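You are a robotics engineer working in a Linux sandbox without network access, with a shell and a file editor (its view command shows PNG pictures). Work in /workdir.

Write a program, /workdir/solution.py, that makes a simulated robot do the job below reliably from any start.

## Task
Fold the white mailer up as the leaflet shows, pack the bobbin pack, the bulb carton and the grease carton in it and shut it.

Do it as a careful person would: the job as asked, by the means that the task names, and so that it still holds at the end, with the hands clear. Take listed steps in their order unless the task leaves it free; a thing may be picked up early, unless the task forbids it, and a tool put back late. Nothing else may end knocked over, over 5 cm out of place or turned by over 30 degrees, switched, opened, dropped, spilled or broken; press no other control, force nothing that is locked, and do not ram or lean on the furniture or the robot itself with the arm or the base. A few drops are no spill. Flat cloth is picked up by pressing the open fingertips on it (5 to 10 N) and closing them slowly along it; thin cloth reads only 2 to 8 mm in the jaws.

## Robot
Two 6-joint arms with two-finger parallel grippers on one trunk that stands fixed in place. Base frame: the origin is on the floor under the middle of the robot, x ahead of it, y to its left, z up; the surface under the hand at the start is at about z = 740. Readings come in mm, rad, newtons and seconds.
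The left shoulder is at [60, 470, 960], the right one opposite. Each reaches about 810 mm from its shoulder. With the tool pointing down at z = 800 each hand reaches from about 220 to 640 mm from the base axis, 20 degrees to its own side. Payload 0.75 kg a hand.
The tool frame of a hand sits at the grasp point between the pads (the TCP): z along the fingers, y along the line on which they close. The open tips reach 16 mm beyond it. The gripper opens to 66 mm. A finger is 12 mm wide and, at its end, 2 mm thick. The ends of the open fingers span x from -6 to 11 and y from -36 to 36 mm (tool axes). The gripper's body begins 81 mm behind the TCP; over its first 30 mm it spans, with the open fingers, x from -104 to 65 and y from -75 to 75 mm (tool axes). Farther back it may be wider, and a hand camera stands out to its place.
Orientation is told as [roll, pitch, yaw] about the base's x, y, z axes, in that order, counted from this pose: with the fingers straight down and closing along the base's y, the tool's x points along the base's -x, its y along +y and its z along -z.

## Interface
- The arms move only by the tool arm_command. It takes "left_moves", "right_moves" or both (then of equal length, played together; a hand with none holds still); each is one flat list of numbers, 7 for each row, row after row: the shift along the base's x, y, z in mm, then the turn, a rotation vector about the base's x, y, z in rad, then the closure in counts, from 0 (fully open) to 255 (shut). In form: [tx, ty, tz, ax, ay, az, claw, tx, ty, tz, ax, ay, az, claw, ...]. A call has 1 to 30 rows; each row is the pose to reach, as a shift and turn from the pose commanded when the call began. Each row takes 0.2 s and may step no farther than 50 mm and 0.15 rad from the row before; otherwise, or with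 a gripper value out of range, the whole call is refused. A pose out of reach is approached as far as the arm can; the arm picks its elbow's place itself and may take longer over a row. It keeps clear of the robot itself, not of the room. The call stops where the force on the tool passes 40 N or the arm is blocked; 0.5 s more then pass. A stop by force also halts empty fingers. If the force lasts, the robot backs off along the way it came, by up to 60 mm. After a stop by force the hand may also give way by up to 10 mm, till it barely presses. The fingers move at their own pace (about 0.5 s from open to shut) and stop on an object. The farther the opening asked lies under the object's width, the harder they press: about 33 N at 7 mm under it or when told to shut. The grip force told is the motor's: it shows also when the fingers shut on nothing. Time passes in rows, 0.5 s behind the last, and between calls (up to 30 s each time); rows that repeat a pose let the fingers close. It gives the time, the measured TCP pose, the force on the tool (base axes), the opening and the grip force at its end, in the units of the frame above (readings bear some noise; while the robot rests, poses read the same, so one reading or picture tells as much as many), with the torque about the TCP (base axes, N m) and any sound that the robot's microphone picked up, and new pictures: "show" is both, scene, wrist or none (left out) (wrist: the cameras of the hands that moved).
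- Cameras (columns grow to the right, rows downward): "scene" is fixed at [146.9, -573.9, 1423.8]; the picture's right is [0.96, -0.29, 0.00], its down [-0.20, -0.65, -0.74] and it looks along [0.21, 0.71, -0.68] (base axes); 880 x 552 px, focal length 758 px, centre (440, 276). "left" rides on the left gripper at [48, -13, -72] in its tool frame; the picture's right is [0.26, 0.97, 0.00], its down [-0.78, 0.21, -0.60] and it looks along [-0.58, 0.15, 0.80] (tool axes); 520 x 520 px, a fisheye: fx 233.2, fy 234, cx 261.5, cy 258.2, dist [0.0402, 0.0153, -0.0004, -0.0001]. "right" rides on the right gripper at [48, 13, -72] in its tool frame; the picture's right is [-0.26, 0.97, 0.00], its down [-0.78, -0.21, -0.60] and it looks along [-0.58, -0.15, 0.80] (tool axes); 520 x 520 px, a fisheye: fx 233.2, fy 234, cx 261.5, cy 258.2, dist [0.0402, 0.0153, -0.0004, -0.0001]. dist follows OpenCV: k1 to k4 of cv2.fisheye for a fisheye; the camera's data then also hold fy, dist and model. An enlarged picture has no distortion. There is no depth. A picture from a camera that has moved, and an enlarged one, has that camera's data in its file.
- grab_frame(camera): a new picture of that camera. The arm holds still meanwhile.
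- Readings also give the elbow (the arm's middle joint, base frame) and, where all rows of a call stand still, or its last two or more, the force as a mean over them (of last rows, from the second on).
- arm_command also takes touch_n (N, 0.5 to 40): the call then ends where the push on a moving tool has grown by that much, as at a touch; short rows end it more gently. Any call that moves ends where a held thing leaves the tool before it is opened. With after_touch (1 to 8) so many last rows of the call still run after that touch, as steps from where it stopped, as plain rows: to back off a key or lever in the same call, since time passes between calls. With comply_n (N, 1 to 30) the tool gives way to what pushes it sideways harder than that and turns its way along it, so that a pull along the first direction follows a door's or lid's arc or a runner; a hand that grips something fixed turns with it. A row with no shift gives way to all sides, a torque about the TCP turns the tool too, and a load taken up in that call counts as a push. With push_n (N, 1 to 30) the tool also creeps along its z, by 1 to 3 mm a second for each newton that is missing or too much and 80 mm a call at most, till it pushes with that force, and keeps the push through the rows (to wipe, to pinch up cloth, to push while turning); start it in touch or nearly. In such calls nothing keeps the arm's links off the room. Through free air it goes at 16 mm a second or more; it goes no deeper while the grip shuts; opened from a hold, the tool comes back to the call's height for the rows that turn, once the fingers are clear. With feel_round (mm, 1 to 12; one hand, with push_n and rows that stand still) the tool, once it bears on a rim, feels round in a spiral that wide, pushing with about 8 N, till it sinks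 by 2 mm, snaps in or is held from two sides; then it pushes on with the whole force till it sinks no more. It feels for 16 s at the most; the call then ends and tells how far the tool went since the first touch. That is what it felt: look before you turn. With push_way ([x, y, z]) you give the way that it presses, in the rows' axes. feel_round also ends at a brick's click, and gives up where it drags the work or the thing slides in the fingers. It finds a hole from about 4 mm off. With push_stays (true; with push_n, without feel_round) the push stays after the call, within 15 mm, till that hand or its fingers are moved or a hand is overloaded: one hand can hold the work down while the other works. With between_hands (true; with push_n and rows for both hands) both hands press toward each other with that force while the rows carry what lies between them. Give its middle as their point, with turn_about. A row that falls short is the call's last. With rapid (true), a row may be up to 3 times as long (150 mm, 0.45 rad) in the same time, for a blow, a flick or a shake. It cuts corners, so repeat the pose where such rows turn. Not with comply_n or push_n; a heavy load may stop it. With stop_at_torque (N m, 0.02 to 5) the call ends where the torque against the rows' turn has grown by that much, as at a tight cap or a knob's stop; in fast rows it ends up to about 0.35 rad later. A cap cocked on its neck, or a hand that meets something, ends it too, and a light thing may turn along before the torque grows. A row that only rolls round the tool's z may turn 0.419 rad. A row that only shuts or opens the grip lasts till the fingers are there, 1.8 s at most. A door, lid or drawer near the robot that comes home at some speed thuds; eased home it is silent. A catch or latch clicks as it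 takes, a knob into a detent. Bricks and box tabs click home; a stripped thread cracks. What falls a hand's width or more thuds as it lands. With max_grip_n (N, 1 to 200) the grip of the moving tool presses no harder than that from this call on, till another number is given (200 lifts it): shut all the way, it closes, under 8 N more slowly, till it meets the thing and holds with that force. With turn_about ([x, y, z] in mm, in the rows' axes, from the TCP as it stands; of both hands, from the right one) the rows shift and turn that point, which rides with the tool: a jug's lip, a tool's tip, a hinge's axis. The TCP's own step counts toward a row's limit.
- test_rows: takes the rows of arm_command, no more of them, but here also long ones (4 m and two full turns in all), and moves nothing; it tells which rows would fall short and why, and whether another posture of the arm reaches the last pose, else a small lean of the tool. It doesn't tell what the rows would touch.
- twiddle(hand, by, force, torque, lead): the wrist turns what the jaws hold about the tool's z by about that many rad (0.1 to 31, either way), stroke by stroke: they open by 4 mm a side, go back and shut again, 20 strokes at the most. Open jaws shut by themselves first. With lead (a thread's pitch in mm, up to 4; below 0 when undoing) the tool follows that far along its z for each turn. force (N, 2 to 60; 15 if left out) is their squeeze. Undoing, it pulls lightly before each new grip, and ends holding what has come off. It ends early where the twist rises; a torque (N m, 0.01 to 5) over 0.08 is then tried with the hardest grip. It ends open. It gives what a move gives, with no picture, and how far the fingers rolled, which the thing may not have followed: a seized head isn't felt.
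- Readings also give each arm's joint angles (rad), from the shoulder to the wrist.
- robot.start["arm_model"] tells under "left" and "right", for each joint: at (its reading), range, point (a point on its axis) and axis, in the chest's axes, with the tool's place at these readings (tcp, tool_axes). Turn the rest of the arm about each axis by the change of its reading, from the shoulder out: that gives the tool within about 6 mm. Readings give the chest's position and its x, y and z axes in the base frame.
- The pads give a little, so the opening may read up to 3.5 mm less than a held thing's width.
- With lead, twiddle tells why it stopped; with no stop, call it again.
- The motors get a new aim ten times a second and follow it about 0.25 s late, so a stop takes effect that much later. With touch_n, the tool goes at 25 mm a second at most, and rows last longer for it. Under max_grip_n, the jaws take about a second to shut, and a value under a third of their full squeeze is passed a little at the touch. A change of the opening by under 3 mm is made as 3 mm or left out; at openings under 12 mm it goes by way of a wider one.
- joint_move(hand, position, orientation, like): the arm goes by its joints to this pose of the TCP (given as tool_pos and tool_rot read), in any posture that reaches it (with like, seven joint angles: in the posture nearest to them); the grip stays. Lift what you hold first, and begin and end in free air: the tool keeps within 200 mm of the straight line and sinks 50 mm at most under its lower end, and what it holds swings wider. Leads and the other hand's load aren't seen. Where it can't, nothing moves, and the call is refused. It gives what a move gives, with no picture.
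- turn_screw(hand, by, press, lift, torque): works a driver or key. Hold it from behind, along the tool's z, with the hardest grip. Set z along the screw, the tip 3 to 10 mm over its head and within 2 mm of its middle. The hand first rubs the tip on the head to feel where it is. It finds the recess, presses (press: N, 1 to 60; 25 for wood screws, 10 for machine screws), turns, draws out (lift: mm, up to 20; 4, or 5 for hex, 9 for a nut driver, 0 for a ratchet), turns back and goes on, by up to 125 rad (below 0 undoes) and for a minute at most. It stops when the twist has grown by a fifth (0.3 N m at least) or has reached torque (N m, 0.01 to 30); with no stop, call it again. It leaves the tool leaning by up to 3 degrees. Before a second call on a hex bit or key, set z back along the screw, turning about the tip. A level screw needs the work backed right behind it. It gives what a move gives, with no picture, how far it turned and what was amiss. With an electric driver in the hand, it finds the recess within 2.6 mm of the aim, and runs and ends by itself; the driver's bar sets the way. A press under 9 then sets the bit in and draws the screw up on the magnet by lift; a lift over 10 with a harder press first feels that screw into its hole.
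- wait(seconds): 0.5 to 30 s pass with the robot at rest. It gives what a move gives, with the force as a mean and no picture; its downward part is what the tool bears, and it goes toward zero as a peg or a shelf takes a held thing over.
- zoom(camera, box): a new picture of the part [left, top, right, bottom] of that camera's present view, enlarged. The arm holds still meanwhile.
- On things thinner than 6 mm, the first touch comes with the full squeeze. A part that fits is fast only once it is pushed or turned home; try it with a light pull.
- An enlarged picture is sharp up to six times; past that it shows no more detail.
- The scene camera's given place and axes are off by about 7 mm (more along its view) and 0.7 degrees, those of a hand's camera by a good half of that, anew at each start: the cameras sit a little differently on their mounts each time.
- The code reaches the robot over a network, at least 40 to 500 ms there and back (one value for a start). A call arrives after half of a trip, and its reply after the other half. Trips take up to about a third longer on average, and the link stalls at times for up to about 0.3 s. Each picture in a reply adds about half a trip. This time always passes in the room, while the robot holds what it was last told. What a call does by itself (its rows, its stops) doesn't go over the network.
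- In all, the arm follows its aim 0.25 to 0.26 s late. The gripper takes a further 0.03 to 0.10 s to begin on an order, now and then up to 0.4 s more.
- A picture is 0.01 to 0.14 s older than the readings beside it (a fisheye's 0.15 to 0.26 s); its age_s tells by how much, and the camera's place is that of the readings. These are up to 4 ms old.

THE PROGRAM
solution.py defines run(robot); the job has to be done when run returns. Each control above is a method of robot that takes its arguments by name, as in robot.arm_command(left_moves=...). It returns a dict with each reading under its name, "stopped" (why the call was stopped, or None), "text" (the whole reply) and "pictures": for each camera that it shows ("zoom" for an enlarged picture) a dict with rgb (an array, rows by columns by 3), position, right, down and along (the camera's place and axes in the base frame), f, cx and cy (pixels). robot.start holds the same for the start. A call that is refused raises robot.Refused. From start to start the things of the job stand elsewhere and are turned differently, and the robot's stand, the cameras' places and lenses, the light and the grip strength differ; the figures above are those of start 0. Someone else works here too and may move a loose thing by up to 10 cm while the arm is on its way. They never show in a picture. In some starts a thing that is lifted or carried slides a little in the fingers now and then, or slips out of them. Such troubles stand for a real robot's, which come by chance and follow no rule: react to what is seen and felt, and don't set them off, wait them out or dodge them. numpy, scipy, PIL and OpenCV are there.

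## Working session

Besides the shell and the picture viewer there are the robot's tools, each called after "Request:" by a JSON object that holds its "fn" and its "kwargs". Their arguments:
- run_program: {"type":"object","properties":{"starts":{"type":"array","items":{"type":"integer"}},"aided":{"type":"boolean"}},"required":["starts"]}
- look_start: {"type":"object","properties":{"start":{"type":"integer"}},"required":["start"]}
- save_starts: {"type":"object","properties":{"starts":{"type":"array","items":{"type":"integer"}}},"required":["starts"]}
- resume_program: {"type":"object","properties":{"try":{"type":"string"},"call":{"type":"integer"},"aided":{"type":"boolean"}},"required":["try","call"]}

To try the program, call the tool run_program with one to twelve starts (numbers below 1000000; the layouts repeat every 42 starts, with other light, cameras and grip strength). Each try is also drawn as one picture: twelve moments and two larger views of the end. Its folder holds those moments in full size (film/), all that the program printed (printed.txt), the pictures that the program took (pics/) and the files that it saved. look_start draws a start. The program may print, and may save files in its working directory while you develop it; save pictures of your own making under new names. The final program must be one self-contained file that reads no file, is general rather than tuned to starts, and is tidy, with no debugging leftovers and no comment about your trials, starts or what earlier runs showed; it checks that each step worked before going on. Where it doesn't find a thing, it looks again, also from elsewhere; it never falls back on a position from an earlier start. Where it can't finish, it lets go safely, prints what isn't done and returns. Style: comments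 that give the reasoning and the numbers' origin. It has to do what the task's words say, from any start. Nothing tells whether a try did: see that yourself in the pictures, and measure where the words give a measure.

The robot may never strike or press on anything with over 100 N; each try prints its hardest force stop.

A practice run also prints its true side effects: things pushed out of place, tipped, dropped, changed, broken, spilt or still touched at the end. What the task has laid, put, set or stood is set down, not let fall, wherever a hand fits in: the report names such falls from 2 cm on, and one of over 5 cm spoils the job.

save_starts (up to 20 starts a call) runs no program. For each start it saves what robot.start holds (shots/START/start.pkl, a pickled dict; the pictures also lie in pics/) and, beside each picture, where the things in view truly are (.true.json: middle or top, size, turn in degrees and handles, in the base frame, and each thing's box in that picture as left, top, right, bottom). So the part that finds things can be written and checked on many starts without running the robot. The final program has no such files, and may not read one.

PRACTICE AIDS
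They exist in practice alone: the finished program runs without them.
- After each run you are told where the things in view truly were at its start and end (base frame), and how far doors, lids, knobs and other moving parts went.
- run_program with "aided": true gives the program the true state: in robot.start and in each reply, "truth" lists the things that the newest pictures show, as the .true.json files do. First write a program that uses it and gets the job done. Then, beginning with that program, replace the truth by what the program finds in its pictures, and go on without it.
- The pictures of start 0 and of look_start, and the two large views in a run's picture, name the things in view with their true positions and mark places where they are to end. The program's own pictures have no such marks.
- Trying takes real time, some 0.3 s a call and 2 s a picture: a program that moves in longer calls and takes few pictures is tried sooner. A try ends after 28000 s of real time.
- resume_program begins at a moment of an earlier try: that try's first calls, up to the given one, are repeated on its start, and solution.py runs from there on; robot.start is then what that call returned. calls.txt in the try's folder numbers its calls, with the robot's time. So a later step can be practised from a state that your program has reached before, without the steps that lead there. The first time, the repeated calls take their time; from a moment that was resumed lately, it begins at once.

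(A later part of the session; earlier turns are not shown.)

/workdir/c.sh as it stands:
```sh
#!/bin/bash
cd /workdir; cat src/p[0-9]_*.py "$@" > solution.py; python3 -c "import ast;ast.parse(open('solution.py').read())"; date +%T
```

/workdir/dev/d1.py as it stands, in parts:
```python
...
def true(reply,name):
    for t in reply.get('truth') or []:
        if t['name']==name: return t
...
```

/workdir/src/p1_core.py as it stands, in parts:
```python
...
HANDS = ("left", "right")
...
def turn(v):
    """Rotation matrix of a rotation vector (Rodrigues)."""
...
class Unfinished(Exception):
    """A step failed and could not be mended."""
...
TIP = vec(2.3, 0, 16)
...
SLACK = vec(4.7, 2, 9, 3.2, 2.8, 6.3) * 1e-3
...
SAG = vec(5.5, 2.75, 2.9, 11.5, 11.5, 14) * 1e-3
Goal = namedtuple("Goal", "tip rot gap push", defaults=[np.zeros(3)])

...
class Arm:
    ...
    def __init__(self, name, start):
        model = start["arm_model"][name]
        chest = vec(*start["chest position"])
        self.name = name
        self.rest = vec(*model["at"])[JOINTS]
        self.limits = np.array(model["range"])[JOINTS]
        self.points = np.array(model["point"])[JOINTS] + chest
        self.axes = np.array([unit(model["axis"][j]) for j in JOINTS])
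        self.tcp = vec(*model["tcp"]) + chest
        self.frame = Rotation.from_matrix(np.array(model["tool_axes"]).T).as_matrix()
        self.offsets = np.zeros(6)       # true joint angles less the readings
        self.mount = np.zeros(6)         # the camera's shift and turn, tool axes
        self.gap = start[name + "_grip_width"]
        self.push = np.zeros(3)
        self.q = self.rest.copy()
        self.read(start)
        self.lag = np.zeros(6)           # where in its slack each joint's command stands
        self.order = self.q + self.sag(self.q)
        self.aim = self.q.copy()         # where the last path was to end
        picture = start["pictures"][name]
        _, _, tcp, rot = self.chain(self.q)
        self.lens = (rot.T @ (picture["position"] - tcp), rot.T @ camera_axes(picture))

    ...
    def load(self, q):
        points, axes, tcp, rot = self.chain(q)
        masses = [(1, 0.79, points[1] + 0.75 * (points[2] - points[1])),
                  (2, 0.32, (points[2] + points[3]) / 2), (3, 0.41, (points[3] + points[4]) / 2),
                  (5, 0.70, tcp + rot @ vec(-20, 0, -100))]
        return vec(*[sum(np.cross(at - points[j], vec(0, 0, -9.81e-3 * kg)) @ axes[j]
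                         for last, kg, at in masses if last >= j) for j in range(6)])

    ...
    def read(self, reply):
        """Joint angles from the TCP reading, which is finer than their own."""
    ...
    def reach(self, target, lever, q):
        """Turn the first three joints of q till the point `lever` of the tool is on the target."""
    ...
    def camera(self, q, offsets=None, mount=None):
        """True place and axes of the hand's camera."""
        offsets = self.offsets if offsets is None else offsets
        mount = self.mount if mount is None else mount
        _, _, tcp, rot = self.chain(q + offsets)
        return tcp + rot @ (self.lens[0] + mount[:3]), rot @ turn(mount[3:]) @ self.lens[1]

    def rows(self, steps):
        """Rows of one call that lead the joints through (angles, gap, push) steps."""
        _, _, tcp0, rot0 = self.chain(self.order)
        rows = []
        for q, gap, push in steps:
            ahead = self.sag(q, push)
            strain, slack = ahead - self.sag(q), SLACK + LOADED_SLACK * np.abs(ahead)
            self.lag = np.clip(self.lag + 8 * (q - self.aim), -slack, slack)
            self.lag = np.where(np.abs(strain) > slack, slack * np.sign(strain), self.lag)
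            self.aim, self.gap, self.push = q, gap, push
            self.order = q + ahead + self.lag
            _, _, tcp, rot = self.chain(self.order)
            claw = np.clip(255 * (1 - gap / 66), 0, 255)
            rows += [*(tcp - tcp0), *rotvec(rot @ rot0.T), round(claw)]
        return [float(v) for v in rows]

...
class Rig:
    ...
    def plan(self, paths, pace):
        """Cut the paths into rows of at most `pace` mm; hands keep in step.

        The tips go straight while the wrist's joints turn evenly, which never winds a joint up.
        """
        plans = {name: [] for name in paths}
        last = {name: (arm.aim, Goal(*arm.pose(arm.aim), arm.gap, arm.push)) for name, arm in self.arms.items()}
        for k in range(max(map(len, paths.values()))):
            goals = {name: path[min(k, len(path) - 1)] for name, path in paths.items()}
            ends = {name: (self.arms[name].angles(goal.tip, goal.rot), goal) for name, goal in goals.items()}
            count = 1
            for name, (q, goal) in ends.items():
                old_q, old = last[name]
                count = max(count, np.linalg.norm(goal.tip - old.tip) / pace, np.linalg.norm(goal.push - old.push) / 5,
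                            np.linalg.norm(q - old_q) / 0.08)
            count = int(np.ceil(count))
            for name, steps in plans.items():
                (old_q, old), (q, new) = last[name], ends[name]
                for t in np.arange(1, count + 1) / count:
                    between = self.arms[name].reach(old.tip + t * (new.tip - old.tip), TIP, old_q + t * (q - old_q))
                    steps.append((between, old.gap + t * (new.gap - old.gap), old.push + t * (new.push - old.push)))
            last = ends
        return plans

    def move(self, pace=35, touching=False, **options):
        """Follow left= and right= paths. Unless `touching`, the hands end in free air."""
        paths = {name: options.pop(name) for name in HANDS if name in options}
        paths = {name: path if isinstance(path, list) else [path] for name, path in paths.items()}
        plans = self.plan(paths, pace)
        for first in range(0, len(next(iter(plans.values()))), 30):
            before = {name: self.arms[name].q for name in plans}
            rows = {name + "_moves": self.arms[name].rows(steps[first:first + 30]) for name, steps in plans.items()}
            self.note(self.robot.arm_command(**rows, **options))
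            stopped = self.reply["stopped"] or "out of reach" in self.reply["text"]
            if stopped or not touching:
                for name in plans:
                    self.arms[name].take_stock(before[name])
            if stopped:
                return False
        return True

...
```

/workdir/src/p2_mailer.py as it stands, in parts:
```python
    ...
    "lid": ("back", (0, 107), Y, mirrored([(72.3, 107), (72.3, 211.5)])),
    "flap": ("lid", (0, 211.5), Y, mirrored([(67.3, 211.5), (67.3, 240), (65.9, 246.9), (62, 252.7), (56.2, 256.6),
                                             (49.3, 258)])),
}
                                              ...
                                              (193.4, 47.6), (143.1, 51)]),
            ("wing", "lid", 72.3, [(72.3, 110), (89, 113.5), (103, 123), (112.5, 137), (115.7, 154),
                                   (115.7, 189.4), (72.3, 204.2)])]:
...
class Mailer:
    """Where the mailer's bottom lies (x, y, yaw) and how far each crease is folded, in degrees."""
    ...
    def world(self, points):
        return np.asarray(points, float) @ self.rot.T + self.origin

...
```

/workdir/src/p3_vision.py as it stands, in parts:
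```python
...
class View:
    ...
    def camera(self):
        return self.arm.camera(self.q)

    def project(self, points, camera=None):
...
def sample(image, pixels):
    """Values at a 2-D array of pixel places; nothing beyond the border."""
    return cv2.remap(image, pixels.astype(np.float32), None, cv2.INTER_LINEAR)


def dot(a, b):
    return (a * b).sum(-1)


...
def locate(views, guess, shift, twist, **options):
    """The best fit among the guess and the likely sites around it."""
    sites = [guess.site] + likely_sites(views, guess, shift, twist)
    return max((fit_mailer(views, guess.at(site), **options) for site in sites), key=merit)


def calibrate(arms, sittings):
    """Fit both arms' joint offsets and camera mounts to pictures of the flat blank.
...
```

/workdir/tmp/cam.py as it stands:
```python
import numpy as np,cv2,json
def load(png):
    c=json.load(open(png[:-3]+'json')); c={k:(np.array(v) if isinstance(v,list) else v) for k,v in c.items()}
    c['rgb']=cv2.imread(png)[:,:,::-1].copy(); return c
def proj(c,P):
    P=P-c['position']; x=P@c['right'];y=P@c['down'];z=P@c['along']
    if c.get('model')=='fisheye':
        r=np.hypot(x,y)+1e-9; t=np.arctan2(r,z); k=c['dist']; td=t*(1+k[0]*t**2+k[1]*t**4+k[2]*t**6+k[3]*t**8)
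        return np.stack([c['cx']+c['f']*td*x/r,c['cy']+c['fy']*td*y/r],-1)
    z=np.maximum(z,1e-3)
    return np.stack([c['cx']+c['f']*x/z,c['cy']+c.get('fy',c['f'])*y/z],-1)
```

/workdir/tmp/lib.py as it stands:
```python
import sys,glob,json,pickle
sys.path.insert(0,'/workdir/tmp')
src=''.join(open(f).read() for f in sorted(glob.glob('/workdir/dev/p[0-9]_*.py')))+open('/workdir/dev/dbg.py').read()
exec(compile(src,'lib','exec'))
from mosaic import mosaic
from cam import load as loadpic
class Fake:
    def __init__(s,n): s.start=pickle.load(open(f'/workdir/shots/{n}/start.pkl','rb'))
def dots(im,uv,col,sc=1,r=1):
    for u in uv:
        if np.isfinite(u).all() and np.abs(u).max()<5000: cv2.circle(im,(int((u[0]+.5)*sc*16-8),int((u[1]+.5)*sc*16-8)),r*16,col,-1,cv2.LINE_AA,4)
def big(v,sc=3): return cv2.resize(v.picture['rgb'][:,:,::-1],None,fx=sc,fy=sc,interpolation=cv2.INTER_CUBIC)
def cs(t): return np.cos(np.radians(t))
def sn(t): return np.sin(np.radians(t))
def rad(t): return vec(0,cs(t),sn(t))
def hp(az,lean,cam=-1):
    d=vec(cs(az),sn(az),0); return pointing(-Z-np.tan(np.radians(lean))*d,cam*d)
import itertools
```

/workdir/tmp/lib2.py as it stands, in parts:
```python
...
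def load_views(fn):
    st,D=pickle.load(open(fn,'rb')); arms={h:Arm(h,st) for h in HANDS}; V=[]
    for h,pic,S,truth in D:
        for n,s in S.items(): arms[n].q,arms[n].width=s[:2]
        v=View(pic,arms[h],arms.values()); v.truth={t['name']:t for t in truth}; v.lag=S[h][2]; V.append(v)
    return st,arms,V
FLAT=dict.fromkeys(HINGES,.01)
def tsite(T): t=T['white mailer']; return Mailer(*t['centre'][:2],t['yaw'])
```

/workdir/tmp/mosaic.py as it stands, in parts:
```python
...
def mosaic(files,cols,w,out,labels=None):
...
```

View /workdir/start0/pics/000_scene.png

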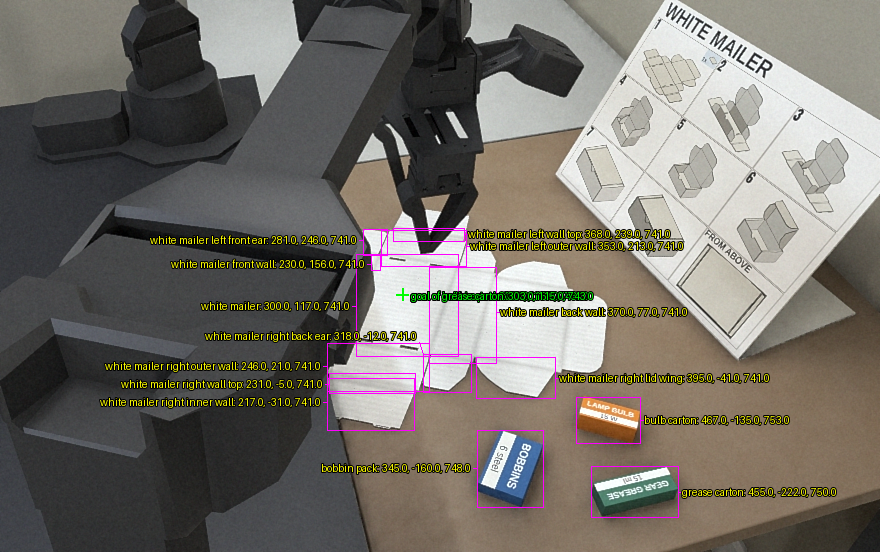

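```bash
cd /workdir; cat tmp/s27.py; cat tmp/clear.py | head -70; cat tmp/mosaic.py; ls runs/082_start7 runs/082_start7/* | head -40; python3 -c "
import json
d=json.load(open('shots/7/pics/000_scene.true.json'))
for t in d['things']:
    if 'mailer ' not in t['name']: print(t)
print(d.keys())"
```

```text
from lib import *
from cam import proj
ims=[]
for n in range(42):
    c=loadpic(f'/workdir/shots/{n}/pics/000_scene.png'); s=.25
    xs=np.arange(850,100,-1/s); ys=np.arange(600,-400,-1/s); P=np.stack([*np.meshgrid(xs,ys,indexing='ij'),np.full((len(xs),len(ys)),740.)],-1)
    uv=proj(c,P).astype('f4'); im=cv2.remap(cv2.GaussianBlur(c['rgb'][:,:,::-1],(0,0),1),uv[...,0],uv[...,1],cv2.INTER_LINEAR)
    for x in (181,400,600): cv2.line(im,(0,int((850-x)*s)),(249,int((850-x)*s)),(0,0,255) if x<200 else (255,100,0),1)
    cv2.line(im,(150,0),(150,190),(255,100,0),1)
    T={t['name']:t for k in('scene','left','right') for t in json.load(open(f'/workdir/shots/{n}/pics/000_{k}.true.json'))['things']}
    px=lambda p:(int((600-p[1])*s),int((850-p[0])*s))
    if 'white mailer' in T:
        t=T['white mailer']; st=Site(*t['centre'][:2],np.radians(t['yaw']))
        for k,v in PANELS.items(): cv2.polylines(im,[np.array([px(st.world([*p,0])) for p in v[3]])],True,(0,160,0),1)
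    ims.append(im)
    L=T.get('mailer leaflet'); 
    if L: print(n,L['centre'],L['yaw'],L['size'],end=' | ')
mosaic(ims,7,250,'m.png',list(range(42)))
from lib import *
from scipy.spatial import cKDTree
def boxpts(lo,hi,st=6):
    ax=[np.linspace(l,h,max(2,int((h-l)/st)+1)) for l,h in zip(lo,hi)]
    G=np.stack(np.meshgrid(*ax,indexing='ij'),-1); m=np.zeros(G.shape[:3],bool); m[[0,-1]]=1; m[:,[0,-1]]=1; m[:,:,[0,-1]]=1
    return G[m]
def finger():
    P=[]
    for b in np.arange(0,93,3.):
        x0=-5.2-.37*b if b<=70 else (-31 if b<76 else -21); x1=5.2+.16*b if b<54 else (25 if b<76 else 15)
        y0=.09*min(b,75); y1=min(1.5+.43*b,26)
        for x in np.linspace(x0,x1,max(2,int((x1-x0)/6)+1)): P+=[(x,y0,-b),(x,y1,-b)]
        for y in np.linspace(y0,y1,int((y1-y0)/6)+2)[1:-1]: P+=[(x0,y,-b),(x1,y,-b)]
    return np.array(P)
F=finger()
BODY={'rail':boxpts((-40,-78,-120),(25,78,-90),8),'eye':boxpts((25,-25,-112),(65,25,-88),8),'d405':boxpts((-118,-27,-160),(-60,27,-110),9),
      'brk':boxpts((-60,-20,-150),(-30,20,-122),10),'motor':boxpts((-32,-34,-240),(32,34,-120),12)}
def hand(gap):
    parts={'f+':F+(0,gap/2,0),'f-':F*(1,-1,1)-(0,gap/2,0),**BODY}
    return np.vstack(list(parts.values())),np.concatenate([[k]*len(v) for k,v in parts.items()])
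_H={}
def handpts(g):
    k=round(g[2]); 
    if k not in _H: _H[k]=hand(k)
    P,L=_H[k]; return P@g[1].T+g[0],L,-P[:,2]
def poly_dist(p,poly):
    a=np.array(poly,float); b=np.roll(a,-1,0); d=b-a; r=p[:,None]-a; t=np.clip((r*d).sum(2)/np.maximum((d*d).sum(1),1e-9),0,1)
    dist=np.sqrt(((r-t[...,None]*d)**2).sum(2).min(1))
    cr=((a[:,1]>p[:,1:2])!=(b[:,1]>p[:,1:2]))&(r[...,0]<d[:,0]*r[...,1]/np.where(d[:,1]==0,1e-9,d[:,1]))
    return np.where(cr.sum(1)%2,0,dist)
def panel_dist(P,name,folds):
    R,t=panel_frame(name,folds); p=(P-t)@R; o=np.array(PANELS[name][3]); dz=np.maximum(np.abs(p[:,2]-1.5)-1.5,0)
    out=np.full(len(P),60.); m=(dz<60)&(p[:,:2]>o.min(0)-60).all(1)&(p[:,:2]<o.max(0)+60).all(1)
    if m.any(): out[m]=np.hypot(poly_dist(p[m,:2],o),dz[m])
    return out
def joints(name,site,g):
    """analytic reach, q4,q5,q6"""
    tip,R=site.goal(*g)[:2]; w=tip-R@TIP-200*R[:,2]; sh=vec(60,470 if name=='left' else -470,960); d=w-sh; D=np.linalg.norm(d)
    h=unit(vec(d[0],d[1],0)); el=np.arctan2(d[2],np.hypot(*d[:2])); c=np.clip((D*D+300**2-305.9**2)/(2*D*300),-1,1); e=el-np.arccos(c)
    f=h*np.cos(e)+Z*np.sin(e); y=np.cross(Z,h); x=np.cross(y,f); M=np.c_[x,y,f].T@R
    q5=np.arccos(np.clip(M[2,2],-1,1)); q4=np.arctan2(M[1,2],M[0,2]); q6=np.arctan2(M[2,1],-M[2,0])
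    return D,q4,q5,q6,w,w-300*f
def report(name,site,g,folds,other=None,skip=(),near=14,cartons=True):
    P,L,b=handpts(g); out=[]
    need=np.clip(.13*b-1,0,14)
    for n in PANELS:
        if n in skip: m=(L!='f+')&(L!='f-')
        else: m=b>near
        d=panel_dist(P[m],n,folds); k=(d-need[m]).argmin(); out.append((d[k]-need[m][k],f"{L[m][k]}@{b[m][k]:.0f}-{n}:{d[k]:.0f}"))
    m=b>60; z=P[m,2]-(np.where(P[m,0]>205,28,0) if cartons else 0); k=z.argmin(); out.append((z[k]-10,f"{L[m][k]}-table:{z[k]:.0f}"))
    W=site.world(P); d=np.hypot(np.maximum(W[:,0]-181,0),np.maximum(W[:,2]-838,0))+np.minimum(0,np.maximum(W[:,0]-181,W[:,2]-838)); k=d.argmin(); out.append((d[k]-14,f"{L[k]}-slab:{d[k]:.0f}"))
    D,q4,q5,q6,w,e=joints(name,site,g)
    out.append(((585-D)/2,f"reach:{D:.0f}")); out.append((min(q5-.4,2.05-q5)*60,f"q5:{q5:.2f}")); out.append(((2.85-abs(q6))*60,f"q6:{q6:.2f}")); out.append(((2.3-abs(q4))*60,f"q4:{q4:.2f}"))
    if other is not None:
        d=cKDTree(handpts(other)[0]).query(P[::2])[0].min(); out.append(((d-40)/2,f"other:{d:.0f}"))
    out.sort(key=lambda t:t[0]); return out
def show(tag,*a,**k):
    o=report(*a,**k); print(tag,f"{o[0][0]:.0f}",' | '.join(s for v,s in o[:4] if v<12).replace("'",""))
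if __name__=='__main__':
    st=Fake(39).start; site=Site(320,115,-np.pi/2)
    for n in HANDS:
        a=Arm(n,st); g=(vec(10,20,30),leaning(20,-10,unit(vec(1,-1,0))),20); print(a.angles(*site.goal(*g)[:2],a.q).round(2).tolist(),np.round(joints(n,site,g)[:4],2).tolist())
import sys,cv2,numpy as np
def mosaic(files,cols,w,out,labels=None):
    ims=[]
    for i,f in enumerate(files):
        im=cv2.imread(f) if isinstance(f,str) else f
        h=int(im.shape[0]*w/im.shape[1])
        im=cv2.resize(im,(w,h),interpolation=cv2.INTER_AREA if w<im.shape[1] else cv2.INTER_CUBIC)
        if labels: cv2.putText(im,str(labels[i]),(5,18),0,0.55,(0,255,255),2)
        ims.append(im)
    H=max(i.shape[0] for i in ims)
    ims=[np.pad(i,((0,H-i.shape[0]),(0,0),(0,0))) for i in ims]
    while len(ims)%cols: ims.append(np.zeros_like(ims[0]))
    cv2.imwrite(out,np.vstack([np.hstack(ims[i:i+cols]) for i in range(0,len(ims),cols)]))
if __name__=='__main__':
    mosaic(sys.argv[4:],int(sys.argv[2]),int(sys.argv[3]),sys.argv[1],[f.split('/')[-1] for f in sys.argv[4:]])
runs/082_start7/calls.txt
runs/082_start7/film.png
runs/082_start7/printed.txt
runs/082_start7/solution.py
runs/082_start7/views.pkl

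runs/082_start7:
calls.txt
film
film.png
pics
printed.txt
solution.py
views.pkl

runs/082_start7/film:
00_0s.png
01_17s.png
02_24s.png
03_38s.png
04_55s.png
05_68s.png
06_76s.png
07_91s.png
08_106s.png
09_128s.png
10_140s.png
11_161s.png

runs/082_start7/pics:
000_left.json
000_left.png
000_right.json
000_right.png
000_scene.json
000_scene.png
002_left.json
002_left.png
003_right.json
003_right.png
{'name': 'white mailer', 'centre': [271.0, 106.0, 741.0], 'size': [166.0, 108.0, 3.0], 'yaw': -97.0, 'tilt': 0, 'foot_top_z': [740.0, 743.0], 'box': [294, 316, 432, 442]}
{'name': 'bobbin pack', 'centre': [364.0, -94.0, 748.0], 'size': [48.0, 70.0, 17.0], 'yaw': -23.0, 'tilt': 0, 'foot_top_z': [740.0, 757.0], 'box': [493, 388, 552, 451]}
{'name': 'bulb carton', 'centre': [394.0, -213.0, 753.0], 'size': [26.0, 62.0, 26.0], 'yaw': 151.0, 'tilt': 0, 'foot_top_z': [740.0, 766.0], 'box': [592, 432, 636, 491]}
{'name': 'grease carton', 'centre': [488.0, -252.0, 750.0], 'size': [28.0, 80.0, 20.0], 'yaw': -67.0, 'tilt': 0, 'foot_top_z': [740.0, 760.0], 'box': [664, 403, 700, 467]}
dict_keys(['time_s', 'things'])
```

```bash
cd /workdir/tmp; python3 s27.py
```

```text
(no output)
```

View /workdir/tmp/m.png

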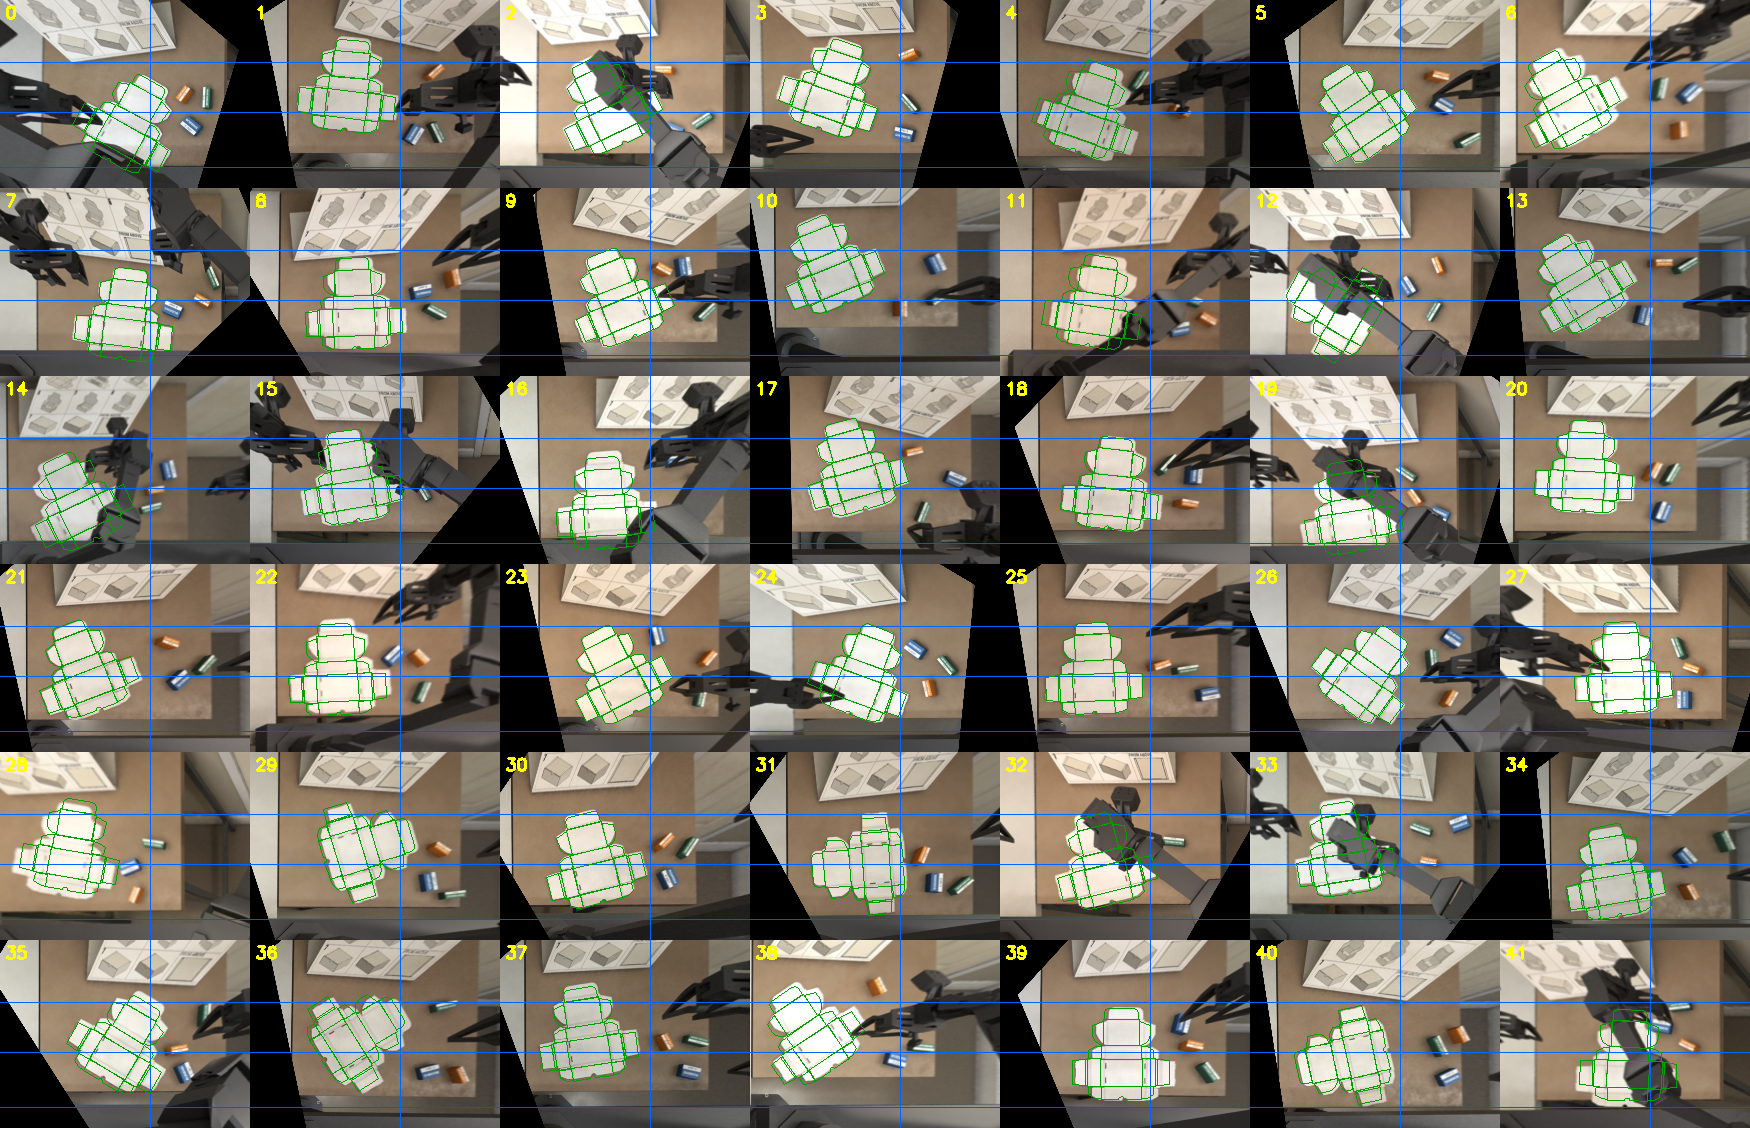

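```bash
cd /workdir; python3 - <<'E'
import re
s=open('src/p1_core.py').read()
old=s[s.index("            count = 1\n"):s.index("            last = ends\n")]
new='''            count = 1
            for name, (q, goal) in ends.items():
                old_q, old = last[name]
                count = max(count, np.linalg.norm(goal.tip - old.tip) / pace, np.linalg.norm(goal.push - old.push) / 5,
                            np.abs(q - old_q).sum() / ROW_TURN)
            count = int(np.ceil(count))
            while True:
                legs = {name: self.arms[name].leg(*last[name], *ends[name], count) for name in paths}
                worst = max(np.abs(np.diff([last[name][0]] + [step[0] for step in leg], axis=0)).sum(1).max()
                            for name, leg in legs.items())
                if worst < ROW_TURN:
                    break
                if count > 300:
                    raise Unfinished("a path leads through a stretched arm")
                count = int(count * worst / ROW_TURN) + 1
            for name, leg in legs.items():
                plans[name] += leg
'''
s=s.replace(old,new)
s=s.replace('''    def rows(self, steps):''','''    def leg(self, old_q, old, q, new, count):
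        """Steps of (angles, gap, push) from one goal to the next.

        The tips go straight while the wrist's joints turn evenly, which never winds a joint up.
        """
        return [(self.reach(old.tip + t * (new.tip - old.tip), TIP, old_q + t * (q - old_q)),
                 old.gap + t * (new.gap - old.gap), old.push + t * (new.push - old.push))
                for t in np.arange(1, count + 1) / count]

    def rows(self, steps):''')
s=s.replace('''        """Cut the paths into rows of at most `pace` mm; hands keep in step.

        The tips go straight while the wrist's joints turn evenly, which never winds a joint up.
        """''','''        """Cut the paths into rows of at most `pace` mm; the hands keep in step."""''')
s=s.replace("Goal = namedtuple","ROW_TURN = 0.115\nGoal = namedtuple").replace("def move(self, pace=35","def move(self, pace=28")
open('src/p1_core.py','w').write(s)
s=open('src/p2_mailer.py').read()
s=s.replace("(67.3, 240), (65.9, 246.9), (62, 252.7), (56.2, 256.6),\n                                             (49.3, 258)","(67.3, 236), (65.6, 244.4), (60.9, 251.6), (53.7, 256.3),\n                                             (45.3, 258)")
s=s.replace("(72.3, 110), (89, 113.5), (103, 123), (112.5, 137), (115.7, 154)","(72.3, 109.3), (80, 110.3), (88.5, 114.7), (100, 126), (108.7, 138.6), (115.7, 154)")
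s=s.replace("197","196.2")
open('src/p2_mailer.py','w').write(s)
E
cd tmp; python3 t2.py
```

```text
[277.6 103.  -97.7] 0.7700218433574583
[478.1 260.7 -67.3] 0.5362309719801812
front [-0.6 -0.6 -0.7 -0.5  0.1  0.1  0.1  0.   0.1  0.2  0.1  0.2  0.1  0.1  0.1  0.1  0.   0.1  0.1  0.2  0.  -0.5  0.1 -0.2  0.2  0.2  0.2  0.1  0.1  0.3  0.2  0.3  0.4
  0.1  0.2  0.2  0.1  0.1  0.2  0.1  0.4  0.4  0.  -0.4]
back [ 0.1 -2.1  0.2  0. ]
lid [-0.   4.   0.5  0.7 -0.3 -0.2  1.  -0.4  0.3  0.6  3.   0.4]
flap [ 0.2  0.3  0.3  0.5  0.4  0.1  0.1  0.  -0.5 -0.3 -0.1 -0.2 -0.5 -0.5 -0.2 -0.   0.1  0.  -0.   0.5  0.3  0.2  0.2]
('front ear', 1) [ 0.3 -0.   0.   0.1  0.1  0.1  0.2  0.2  0.3  0.2  0.1  0.2  0.1  0.1  0.3  0.3  0.2  0.3  0.1  0.  -0.7]
('back ear', 1) [-0.3 -0.8  0.   0.2  0.1  0.1  0.2  0.1 -0.   0.3  0.3  0.3  0.4  0.5  0.2  0.3  0.3  0.3  0.2  0.1  0.2  0.1]
('outer', 1) [-0.9  0.2  0.3  0.5  0.  -0.1  0. ]
('top', 1) [ 0.1  5.1 -0.2]
('inner', 1) [-0.1  0.2  0.2  0.2  0.2  0.1  0.3  0.2  0.3  0.4  0.5  0.2 -0.4 -0.1 -0.4 -0.2 -0.1 -0.1 -0.8 -0.1 -0.3 -0.2 -0.2 -0.3 -0.3 -0.1 -0.3  0.1 -0.5 -0.2 -0.2 -0.3 -0.7
 -0.1 -0.2  0.2  0.3  0.4  0.6  0.3  0.4  0.2  0.3  0.2  0.1  0.  -0. ]
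('wing', 1) [ 0.   0.2  0.1 -0.1  0.3  0.1 -0.3 -0.3 -0.5 -0.4 -0.3  0.   0.4  0.3 -0.   0.1  0.   0.1  0.1  0.1  0.1 -0.1 -0.6 -0.4 -0.2 -0.1 -0.2 -0.1 -0.1 -0.2 -0.2  0.1  0.2]
```

```bash
cd /workdir; ./c.sh dev/d1.py
```

```text
04:31:29
```

Request:
{"fn": "run_program", "kwargs": {"starts": [19,39], "aided": true}}

```text
start 19: the program crashed; ended at 46 s after 13 calls; force stops 0; side effects: none; picture: runs/083_start19/film.png
truly, at the start (base frame, mm): white mailer middle [254.0, 184.0, 741.0], turned -81.0 degrees; bobbin pack middle [302.0, -170.0, 748.0], turned 156.0 degrees; white mailer inside top [258.0, 185.0, 743.0], turned -81.0 degrees; bulb carton middle [370.0, -78.0, 753.0], turned -55.0 degrees; grease carton middle [464.0, -43.0, 750.0], turned 145.0 degrees; white mailer back wall middle [333.0, 197.0, 741.0], turned to -0.0 degrees (shut 90.0, open 0.0); white mailer lid middle [411.0, 210.0, 741.0], turned to -0.0 degrees (shut 90.0, open 0.0); white mailer left lid wing middle [397.0, 300.0, 741.0], turned to 0.0 degrees (shut 90.0, open 0.0); white mailer right lid wing middle [427.0, 120.0, 741.0], turned to 0.0 degrees (shut 90.0, open 0.0); white mailer left back ear middle [315.0, 299.0, 741.0], turned to 0.0 degrees (shut 90.0, open 0.0); white mailer right back ear middle [349.0, 95.0, 741.0], turned to 0.0 degrees (shut 90.0, open 0.0); white mailer right inner wall middle [281.0, 17.0, 741.0], turned to 0.0 degrees (shut 90.0, open 0.0); white mailer tuck flap middle [485.0, 222.0, 741.0], turned to -0.0 degrees (shut 90.0, open 0.0); white mailer right wall top middle [277.0, 46.0, 741.0], turned to 0.0 degrees (shut 90.0, open 0.0); white mailer left outer wall middle [236.0, 292.0, 741.0], turned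 to -0.0 degrees (shut 90.0, open 0.0); white mailer right outer wall middle [272.0, 75.0, 741.0], turned to -0.0 degrees (shut 90.0, open 0.0)
truly, at the end (base frame, mm): white mailer middle [254.0, 184.0, 741.0], turned -81.0 degrees; bobbin pack middle [302.0, -170.0, 748.0], turned 156.0 degrees; white mailer inside top [258.0, 185.0, 743.0], turned -81.0 degrees; bulb carton middle [370.0, -78.0, 753.0], turned -55.0 degrees; grease carton middle [464.0, -43.0, 750.0], turned 145.0 degrees; white mailer front wall middle [175.0, 171.0, 741.0], turned to 0.0 degrees (shut 90.0, open 0.0); white mailer left front ear middle [159.0, 273.0, 741.0], turned to -0.0 degrees (shut 90.0, open 0.0); white mailer left outer wall middle [236.0, 292.0, 741.0], turned to -0.0 degrees (shut 90.0, open 0.0); white mailer left wall top middle [231.0, 322.0, 741.0], turned to 0.0 degrees (shut 90.0, open 0.0); white mailer left inner wall middle [226.0, 351.0, 741.0], turned to 0.0 degrees (shut 90.0, open 0.0); white mailer left back ear middle [315.0, 299.0, 741.0], turned to 0.0 degrees (shut 90.0, open 0.0); white mailer back wall middle [333.0, 197.0, 741.0], turned to -0.0 degrees (shut 90.0, open 0.0); white mailer right front ear middle [192.0, 69.0, 741.0], turned to -0.0 degrees (shut 90.0, open 0.0); white mailer right outer wall middle [272.0, 75.0, 741.0], turned to -0.0 degrees (shut 90.0, open 0.0); white mailer right wall top middle [277.0, 46.0, 741.0], turned to 0.0 degrees (shut 90.0, open 0.0); white mailer right back ear middle [349.0, 95.0, 741.0], turned to 0.0 degrees (shut 90.0, open 0.0)
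truly, parts that move: white mailer back wall turns from 90 (shut) to 0 (open) degrees: -0 at the start, -0 to -0 on the way, -0 at the end; white mailer lid turns from 90 (shut) to 0 (open) degrees: -0 at the start, -0 to -0 on the way, -0 at the end; white mailer left lid wing turns from 90 (shut) to 0 (open) degrees: 0 at the start, 0 to 0 on the way, 0 at the end; white mailer right lid wing turns from 90 (shut) to 0 (open) degrees: 0 at the start, 0 to 0 on the way, 0 at the end; white mailer left back ear turns from 90 (shut) to 0 (open) degrees: 0 at the start, 0 to 0 on the way, 0 at the end; white mailer right back ear turns from 90 (shut) to 0 (open) degrees: 0 at the start, 0 to 0 on the way, 0 at the end; white mailer right inner wall turns from 90 (shut) to 0 (open) degrees: 0 at the start, 0 to 0 on the way, 0 at the end; white mailer tuck flap turns from 90 (shut) to 0 (open) degrees: -0 at the start, -0 to -0 on the way, -0 at the end
l 241 254 | r 172 202 | l 265 324 | r 0 0 | l 234 306 | l 227 302 | Traceback (most recent call last):
  File "<frozen runpy>", line 203, in _run_module_as_main
  File "<frozen runpy>", line 88, in _run_code
  File "solution.py", line 685, in run
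    for g in spread_views(rig.arms[h],c,9,180): rig.move(**{h:g}); add(look(h),2)
                                                ~~~~~~~~^^^^^^^^^
  File "solution.py", line 298, in move
    plans = self.plan(paths, pace)
  File "solution.py", line 287, in plan
    raise Unfinished("a path leads through a stretched arm")
<run_path>.Unfinished: a path leads through a stretched arm

start 39: the program ran to its end; ended at 201 s after 56 calls; force stops 0; side effects: none; picture: runs/083_start39/film.png
truly, at the start (base frame, mm): white mailer middle [320.0, 115.0, 741.0], turned -90.0 degrees; bobbin pack middle [511.0, -94.0, 748.0], turned -104.0 degrees; white mailer inside top [324.0, 115.0, 743.0], turned -90.0 degrees; bulb carton middle [423.0, -125.0, 753.0], turned 169.0 degrees; grease carton middle [324.0, -195.0, 750.0], turned -52.0 degrees; white mailer left back ear middle [399.0, 219.0, 741.0], turned to 0.0 degrees (shut 90.0, open 0.0); white mailer back wall middle [400.0, 115.0, 741.0], turned to -0.0 degrees (shut 90.0, open 0.0); white mailer left outer wall middle [319.0, 225.0, 741.0], turned to -0.0 degrees (shut 90.0, open 0.0); white mailer left lid wing middle [480.0, 207.0, 741.0], turned to 0.0 degrees (shut 90.0, open 0.0); white mailer left wall top middle [319.0, 255.0, 741.0], turned to 0.0 degrees (shut 90.0, open 0.0); white mailer lid middle [479.0, 115.0, 741.0], turned to -0.0 degrees (shut 90.0, open 0.0); white mailer left inner wall middle [319.0, 284.0, 741.0], turned to 0.0 degrees (shut 90.0, open 0.0); white mailer left front ear middle [240.0, 218.0, 741.0], turned to -0.0 degrees (shut 90.0, open 0.0); white mailer front wall middle [239.0, 115.0, 741.0], turned to -0.0 degrees (shut 90.0, open 0.0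); white mailer right back ear middle [399.0, 12.0, 741.0], turned to 0.0 degrees (shut 90.0, open 0.0); white mailer right lid wing middle [480.0, 24.0, 741.0], turned to 0.0 degrees (shut 90.0, open 0.0)
truly, at the end (base frame, mm): white mailer middle [320.0, 115.0, 741.0], turned -90.0 degrees; bobbin pack middle [511.0, -94.0, 748.0], turned -104.0 degrees; white mailer inside top [324.0, 115.0, 743.0], turned -90.0 degrees; bulb carton middle [423.0, -125.0, 753.0], turned 169.0 degrees; grease carton middle [324.0, -195.0, 750.0], turned -52.0 degrees; white mailer right back ear middle [399.0, 12.0, 741.0], turned to 0.0 degrees (shut 90.0, open 0.0); white mailer right outer wall middle [320.0, 5.0, 741.0], turned to -0.0 degrees (shut 90.0, open 0.0); white mailer right wall top middle [320.0, -25.0, 741.0], turned to 0.0 degrees (shut 90.0, open 0.0); white mailer back wall middle [400.0, 115.0, 741.0], turned to -0.0 degrees (shut 90.0, open 0.0); white mailer right inner wall middle [320.0, -54.0, 741.0], turned to 0.0 degrees (shut 90.0, open 0.0); white mailer right lid wing middle [480.0, 24.0, 741.0], turned to 0.0 degrees (shut 90.0, open 0.0); white mailer lid middle [479.0, 115.0, 741.0], turned to -0.0 degrees (shut 90.0, open 0.0); white mailer right front ear middle [241.0, 12.0, 741.0], turned to -0.0 degrees (shut 90.0, open 0.0); white mailer front wall middle [239.0, 115.0, 741.0], turned to -0.0 degrees (shut 90.0, open 0.0); white mailer left back ear middle [399.0, 219.0, 741.0], turned to 0.0 degrees (shut 90.0, open 0.0); white mailer tuck flap middle [554.0, 116.0, 741.0], turned to -0.0 degrees (shut 90.0, open 0.0)
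truly, parts that move: white mailer left back ear turns from 90 (shut) to 0 (open) degrees: 0 at the start, 0 to 0 on the way, 0 at the end; white mailer back wall turns from 90 (shut) to 0 (open) degrees: -0 at the start, -0 to -0 on the way, -0 at the end; white mailer left outer wall turns from 90 (shut) to 0 (open) degrees: -0 at the start, -0 to -0 on the way, -0 at the end; white mailer left lid wing turns from 90 (shut) to 0 (open) degrees: 0 at the start, 0 to 0 on the way, 0 at the end; white mailer left wall top turns from 90 (shut) to 0 (open) degrees: 0 at the start, 0 to 0 on the way, 0 at the end; white mailer lid turns from 90 (shut) to 0 (open) degrees: -0 at the start, -0 to -0 on the way, -0 at the end; white mailer left inner wall turns from 90 (shut) to 0 (open) degrees: 0 at the start, 0 to 0 on the way, 0 at the end; white mailer left front ear turns from 90 (shut) to 0 (open) degrees: -0 at the start, -0 to -0 on the way, -0 at the end
l 230 316 | r 258 330 | l 261 333 | r 157 158 | l 254 332 | l 255 325 | l 159 232 | l 149 159 | l 220 299 | l 281 365 | l 237 328 | l 165 241 | l 167 272 | r 152 225 | r 242 303 | r 283 342 | r 289 337 | r 194 271 | r 181 221 | r 227 301 | r 170 261 | r 170 247 | 
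 [323.3 117.5 -89.6] [320.0, 115.0, 741.0] -90.0 0.5195215389398282
```

```bash
cd /workdir/tmp; cat > t3.py <<'E'
from lib2 import *
S=[]
for fn in('082_start7','082_start10','083_start39'):
    st,arms,V=load_views(f'../runs/{fn}/views.pkl'); m=tsite(V[0].truth)
    M=[locate([v],m,24,6,loose=FLAT,wobble=3).matches[0] for v in V]; M=[x for x in M if len(x[1])>50]
    for x in M: x[0].tq=x[0].arm.load(x[0].q)
    S.append((arms,m,M))
spread = np.tile(np.r_[np.radians([2, 1.5, 1.5, 4, 4, 4]), [3] * 3, np.radians([0.4] * 3)], 2)
def fit(arms,m0,M,flex,back,fixed):
    sp=np.r_[spread,[.5,.5,.3] if fixed else [30,30,10],np.array([1,3,3,10,10,10])*1e-3*flex+1e-9,np.full(6,5e-3*back+1e-9)]
    def f(u):
        v=u*sp; m=Mailer(*m0.site+v[24:27]); out=[u]
        for view,P,U,A in M:
            own=v[12*HANDS.index(view.arm.name):][:12]; o=own[:6]+v[27:33]*view.tq+v[33:39]*np.clip(view.lag/SLACK,-1,1)
            out.append(dot(view.project(m.world(P),view.arm.camera(view.q,o,own[6:]))-U,A)*.3)
        return np.concatenate(out)
    r=least_squares(f,np.zeros(39),ftol=1e-5); v=r.x*sp
    print(flex,back,fixed,'rms %.2f'%(np.sqrt(np.mean(r.fun[39:]**2))/.3),'site',v[24:27],'flex',v[27:33]*1e3,'back',v[33:]*1e3)
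    return v
for a,m,M in S:
    for o in((0,0,0),(0,0,1),(1,0,0),(0,1,0),(1,1,0)): v=fit(a,m,M,*o)
    print('   ',np.degrees(v[:6]),v[6:9],np.degrees(v[9:12]),np.degrees(v[12:18]),v[18:21],np.degrees(v[21:24]))
E
python3 t3.py
```

```text
0 0 0 rms 0.77 site [ 6.6 -3.  -0.7] flex [-0. -0. -0. -0. -0.  0.] back [ 0. -0.  0. -0.  0. -0.]
0 0 1 rms 0.84 site [ 3.6 -2.6 -0.6] flex [ 0.  0.  0.  0. -0. -0.] back [ 0.  0. -0. -0.  0. -0.]
1 0 0 rms 0.68 site [ 6.2 -2.4 -0.7] flex [ -0.    0.1  -3.9  10.1   9.6 -11.2] back [ 0. -0.  0. -0. -0. -0.]
0 1 0 rms 0.65 site [ 5.7 -3.5 -0.6] flex [-0.  0.  0.  0.  0.  0.] back [-1.2 -0.1 -1.2 -2.6 -1.7 -2.4]
1 1 0 rms 0.60 site [ 6.1 -3.3 -0.7] flex [ 0.  -0.2 -3.2  6.7  8.4 -2.9] back [-0.9  0.2 -1.  -1.7 -1.2 -3. ]
    [ 0.7 -0.   0.5 -0.1 -2.7  0.5] [-4.8  4.6 12.6] [-0.4  0.1 -0.1] [ 0.8 -0.1  0.5 -3.5 -0.2  0.2] [ 0.6 -0.3 -1.1] [ 0.1 -0.   0. ]
0 0 0 rms 0.54 site [-2.9  1.7  0.7] flex [-0. -0.  0. -0.  0. -0.] back [-0. -0. -0.  0.  0.  0.]
0 0 1 rms 0.56 site [-1.8  0.9  0.6] flex [ 0. -0. -0.  0. -0.  0.] back [-0.  0.  0.  0.  0.  0.]
1 0 0 rms 0.53 site [-3.   1.8  0.7] flex [0.  0.2 0.1 0.1 2.5 9.7] back [ 0.  0.  0.  0. -0. -0.]
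0 1 0 rms 0.51 site [-3.   1.8  0.7] flex [-0.  0. -0.  0. -0. -0.] back [-0.3 -0.   0.1  0.7  0.5 -0.8]
1 1 0 rms 0.50 site [-3.   1.9  0.7] flex [-0.   0.1 -0.4  0.4  2.3  9.5] back [-0.3 -0.1  0.   0.7  0.5 -0.7]
    [ 0.6  0.1 -0.2 -2.3  1.4 -1.8] [-2.2  2.7  3.9] [-0.   0.3 -0. ] [ 1.4  0.1  0.4 -3.1 -1.8 -4.2] [-1.2  1.4  1.2] [-0.1 -0.1 -0.1]
0 0 0 rms 0.52 site [3.3 2.5 0.4] flex [-0.  0. -0.  0. -0. -0.] back [-0. -0. -0.  0.  0.  0.]
0 0 1 rms 0.56 site [1.2 0.9 0.4] flex [-0. -0. -0. -0.  0. -0.] back [-0.  0. -0.  0.  0. -0.]
1 0 0 rms 0.50 site [2.1 2.4 0.5] flex [-0.   0.5  1.4  1.6  0.4  5.7] back [ 0. -0.  0. -0.  0. -0.]
0 1 0 rms 0.49 site [2.6 2.6 0.4] flex [-0. -0.  0. -0.  0.  0.] back [-0.  -0.9 -1.3 -0.2 -0.1 -1.2]
1 1 0 rms 0.48 site [2.3 2.4 0.5] flex [ 0.   0.2 -0.5  0.9  3.8  6.4] back [-0.1 -0.9 -1.2 -0.2  0.1 -1.2]
    [-0.4 -0.4  0.3  0.   0.1 -0. ] [-3.2 -2.9 -2.6] [ 0.1 -0.   0.1] [-1.4 -0.6  0.6  4.6 -1.2  0.1] [-4.4  2.7  7. ] [-0.  -0.2 -0.1]
```

```bash
cd /workdir; python3 - <<'E'
s=open('src/p1_core.py').read()
s=s.replace("return tcp + rot @ (self.lens[0] + mount[:3]), rot @ turn(mount[3:]) @ self.lens[1]","return tcp + rot @ (self.lens[0] + self.lens[1] @ mount[:3]), rot @ self.lens[1] @ turn(mount[3:])")
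s=s.replace("# the camera's shift and turn, tool axes","# the camera's shift and turn, in its own axes")
open('src/p1_core.py','w').write(s)
s=open('src/p3_vision.py').read()
s=s.replace("[3] * 3, np.radians([0.4] * 3)], 2)","3, 3, 7, np.radians([0.4] * 3)], 2)")
open('src/p3_vision.py','w').write(s)
E
cd tmp; cat > t4.py <<'E'
from lib2 import *
ims=[]
for fn in('082_start7','082_start10','083_start39'):
    st,arms,V=load_views(f'../runs/{fn}/views.pkl'); m=tsite(V[0].truth)
    M=[locate([v],m,24,6,loose=FLAT,wobble=3).matches[0] for v in V]; m,rms=calibrate(arms,[(m,M)])
    xs=np.arange(900,60,-3.); ys=np.arange(650,-500,-3.); P=np.stack([*np.meshgrid(xs,ys,indexing='ij'),np.full((len(xs),len(ys)),740.)],-1)
    for v in V[:4]:
        uv=v.project(P); ims.append((sample(v.rgb,uv)[:,:,::-1]*230*(sample(v.open,uv)>0)[...,None]).clip(0,255).astype('u1'))
mosaic(ims,4,384,'m.png')
E
python3 t4.py
```

```text
(no output)
```

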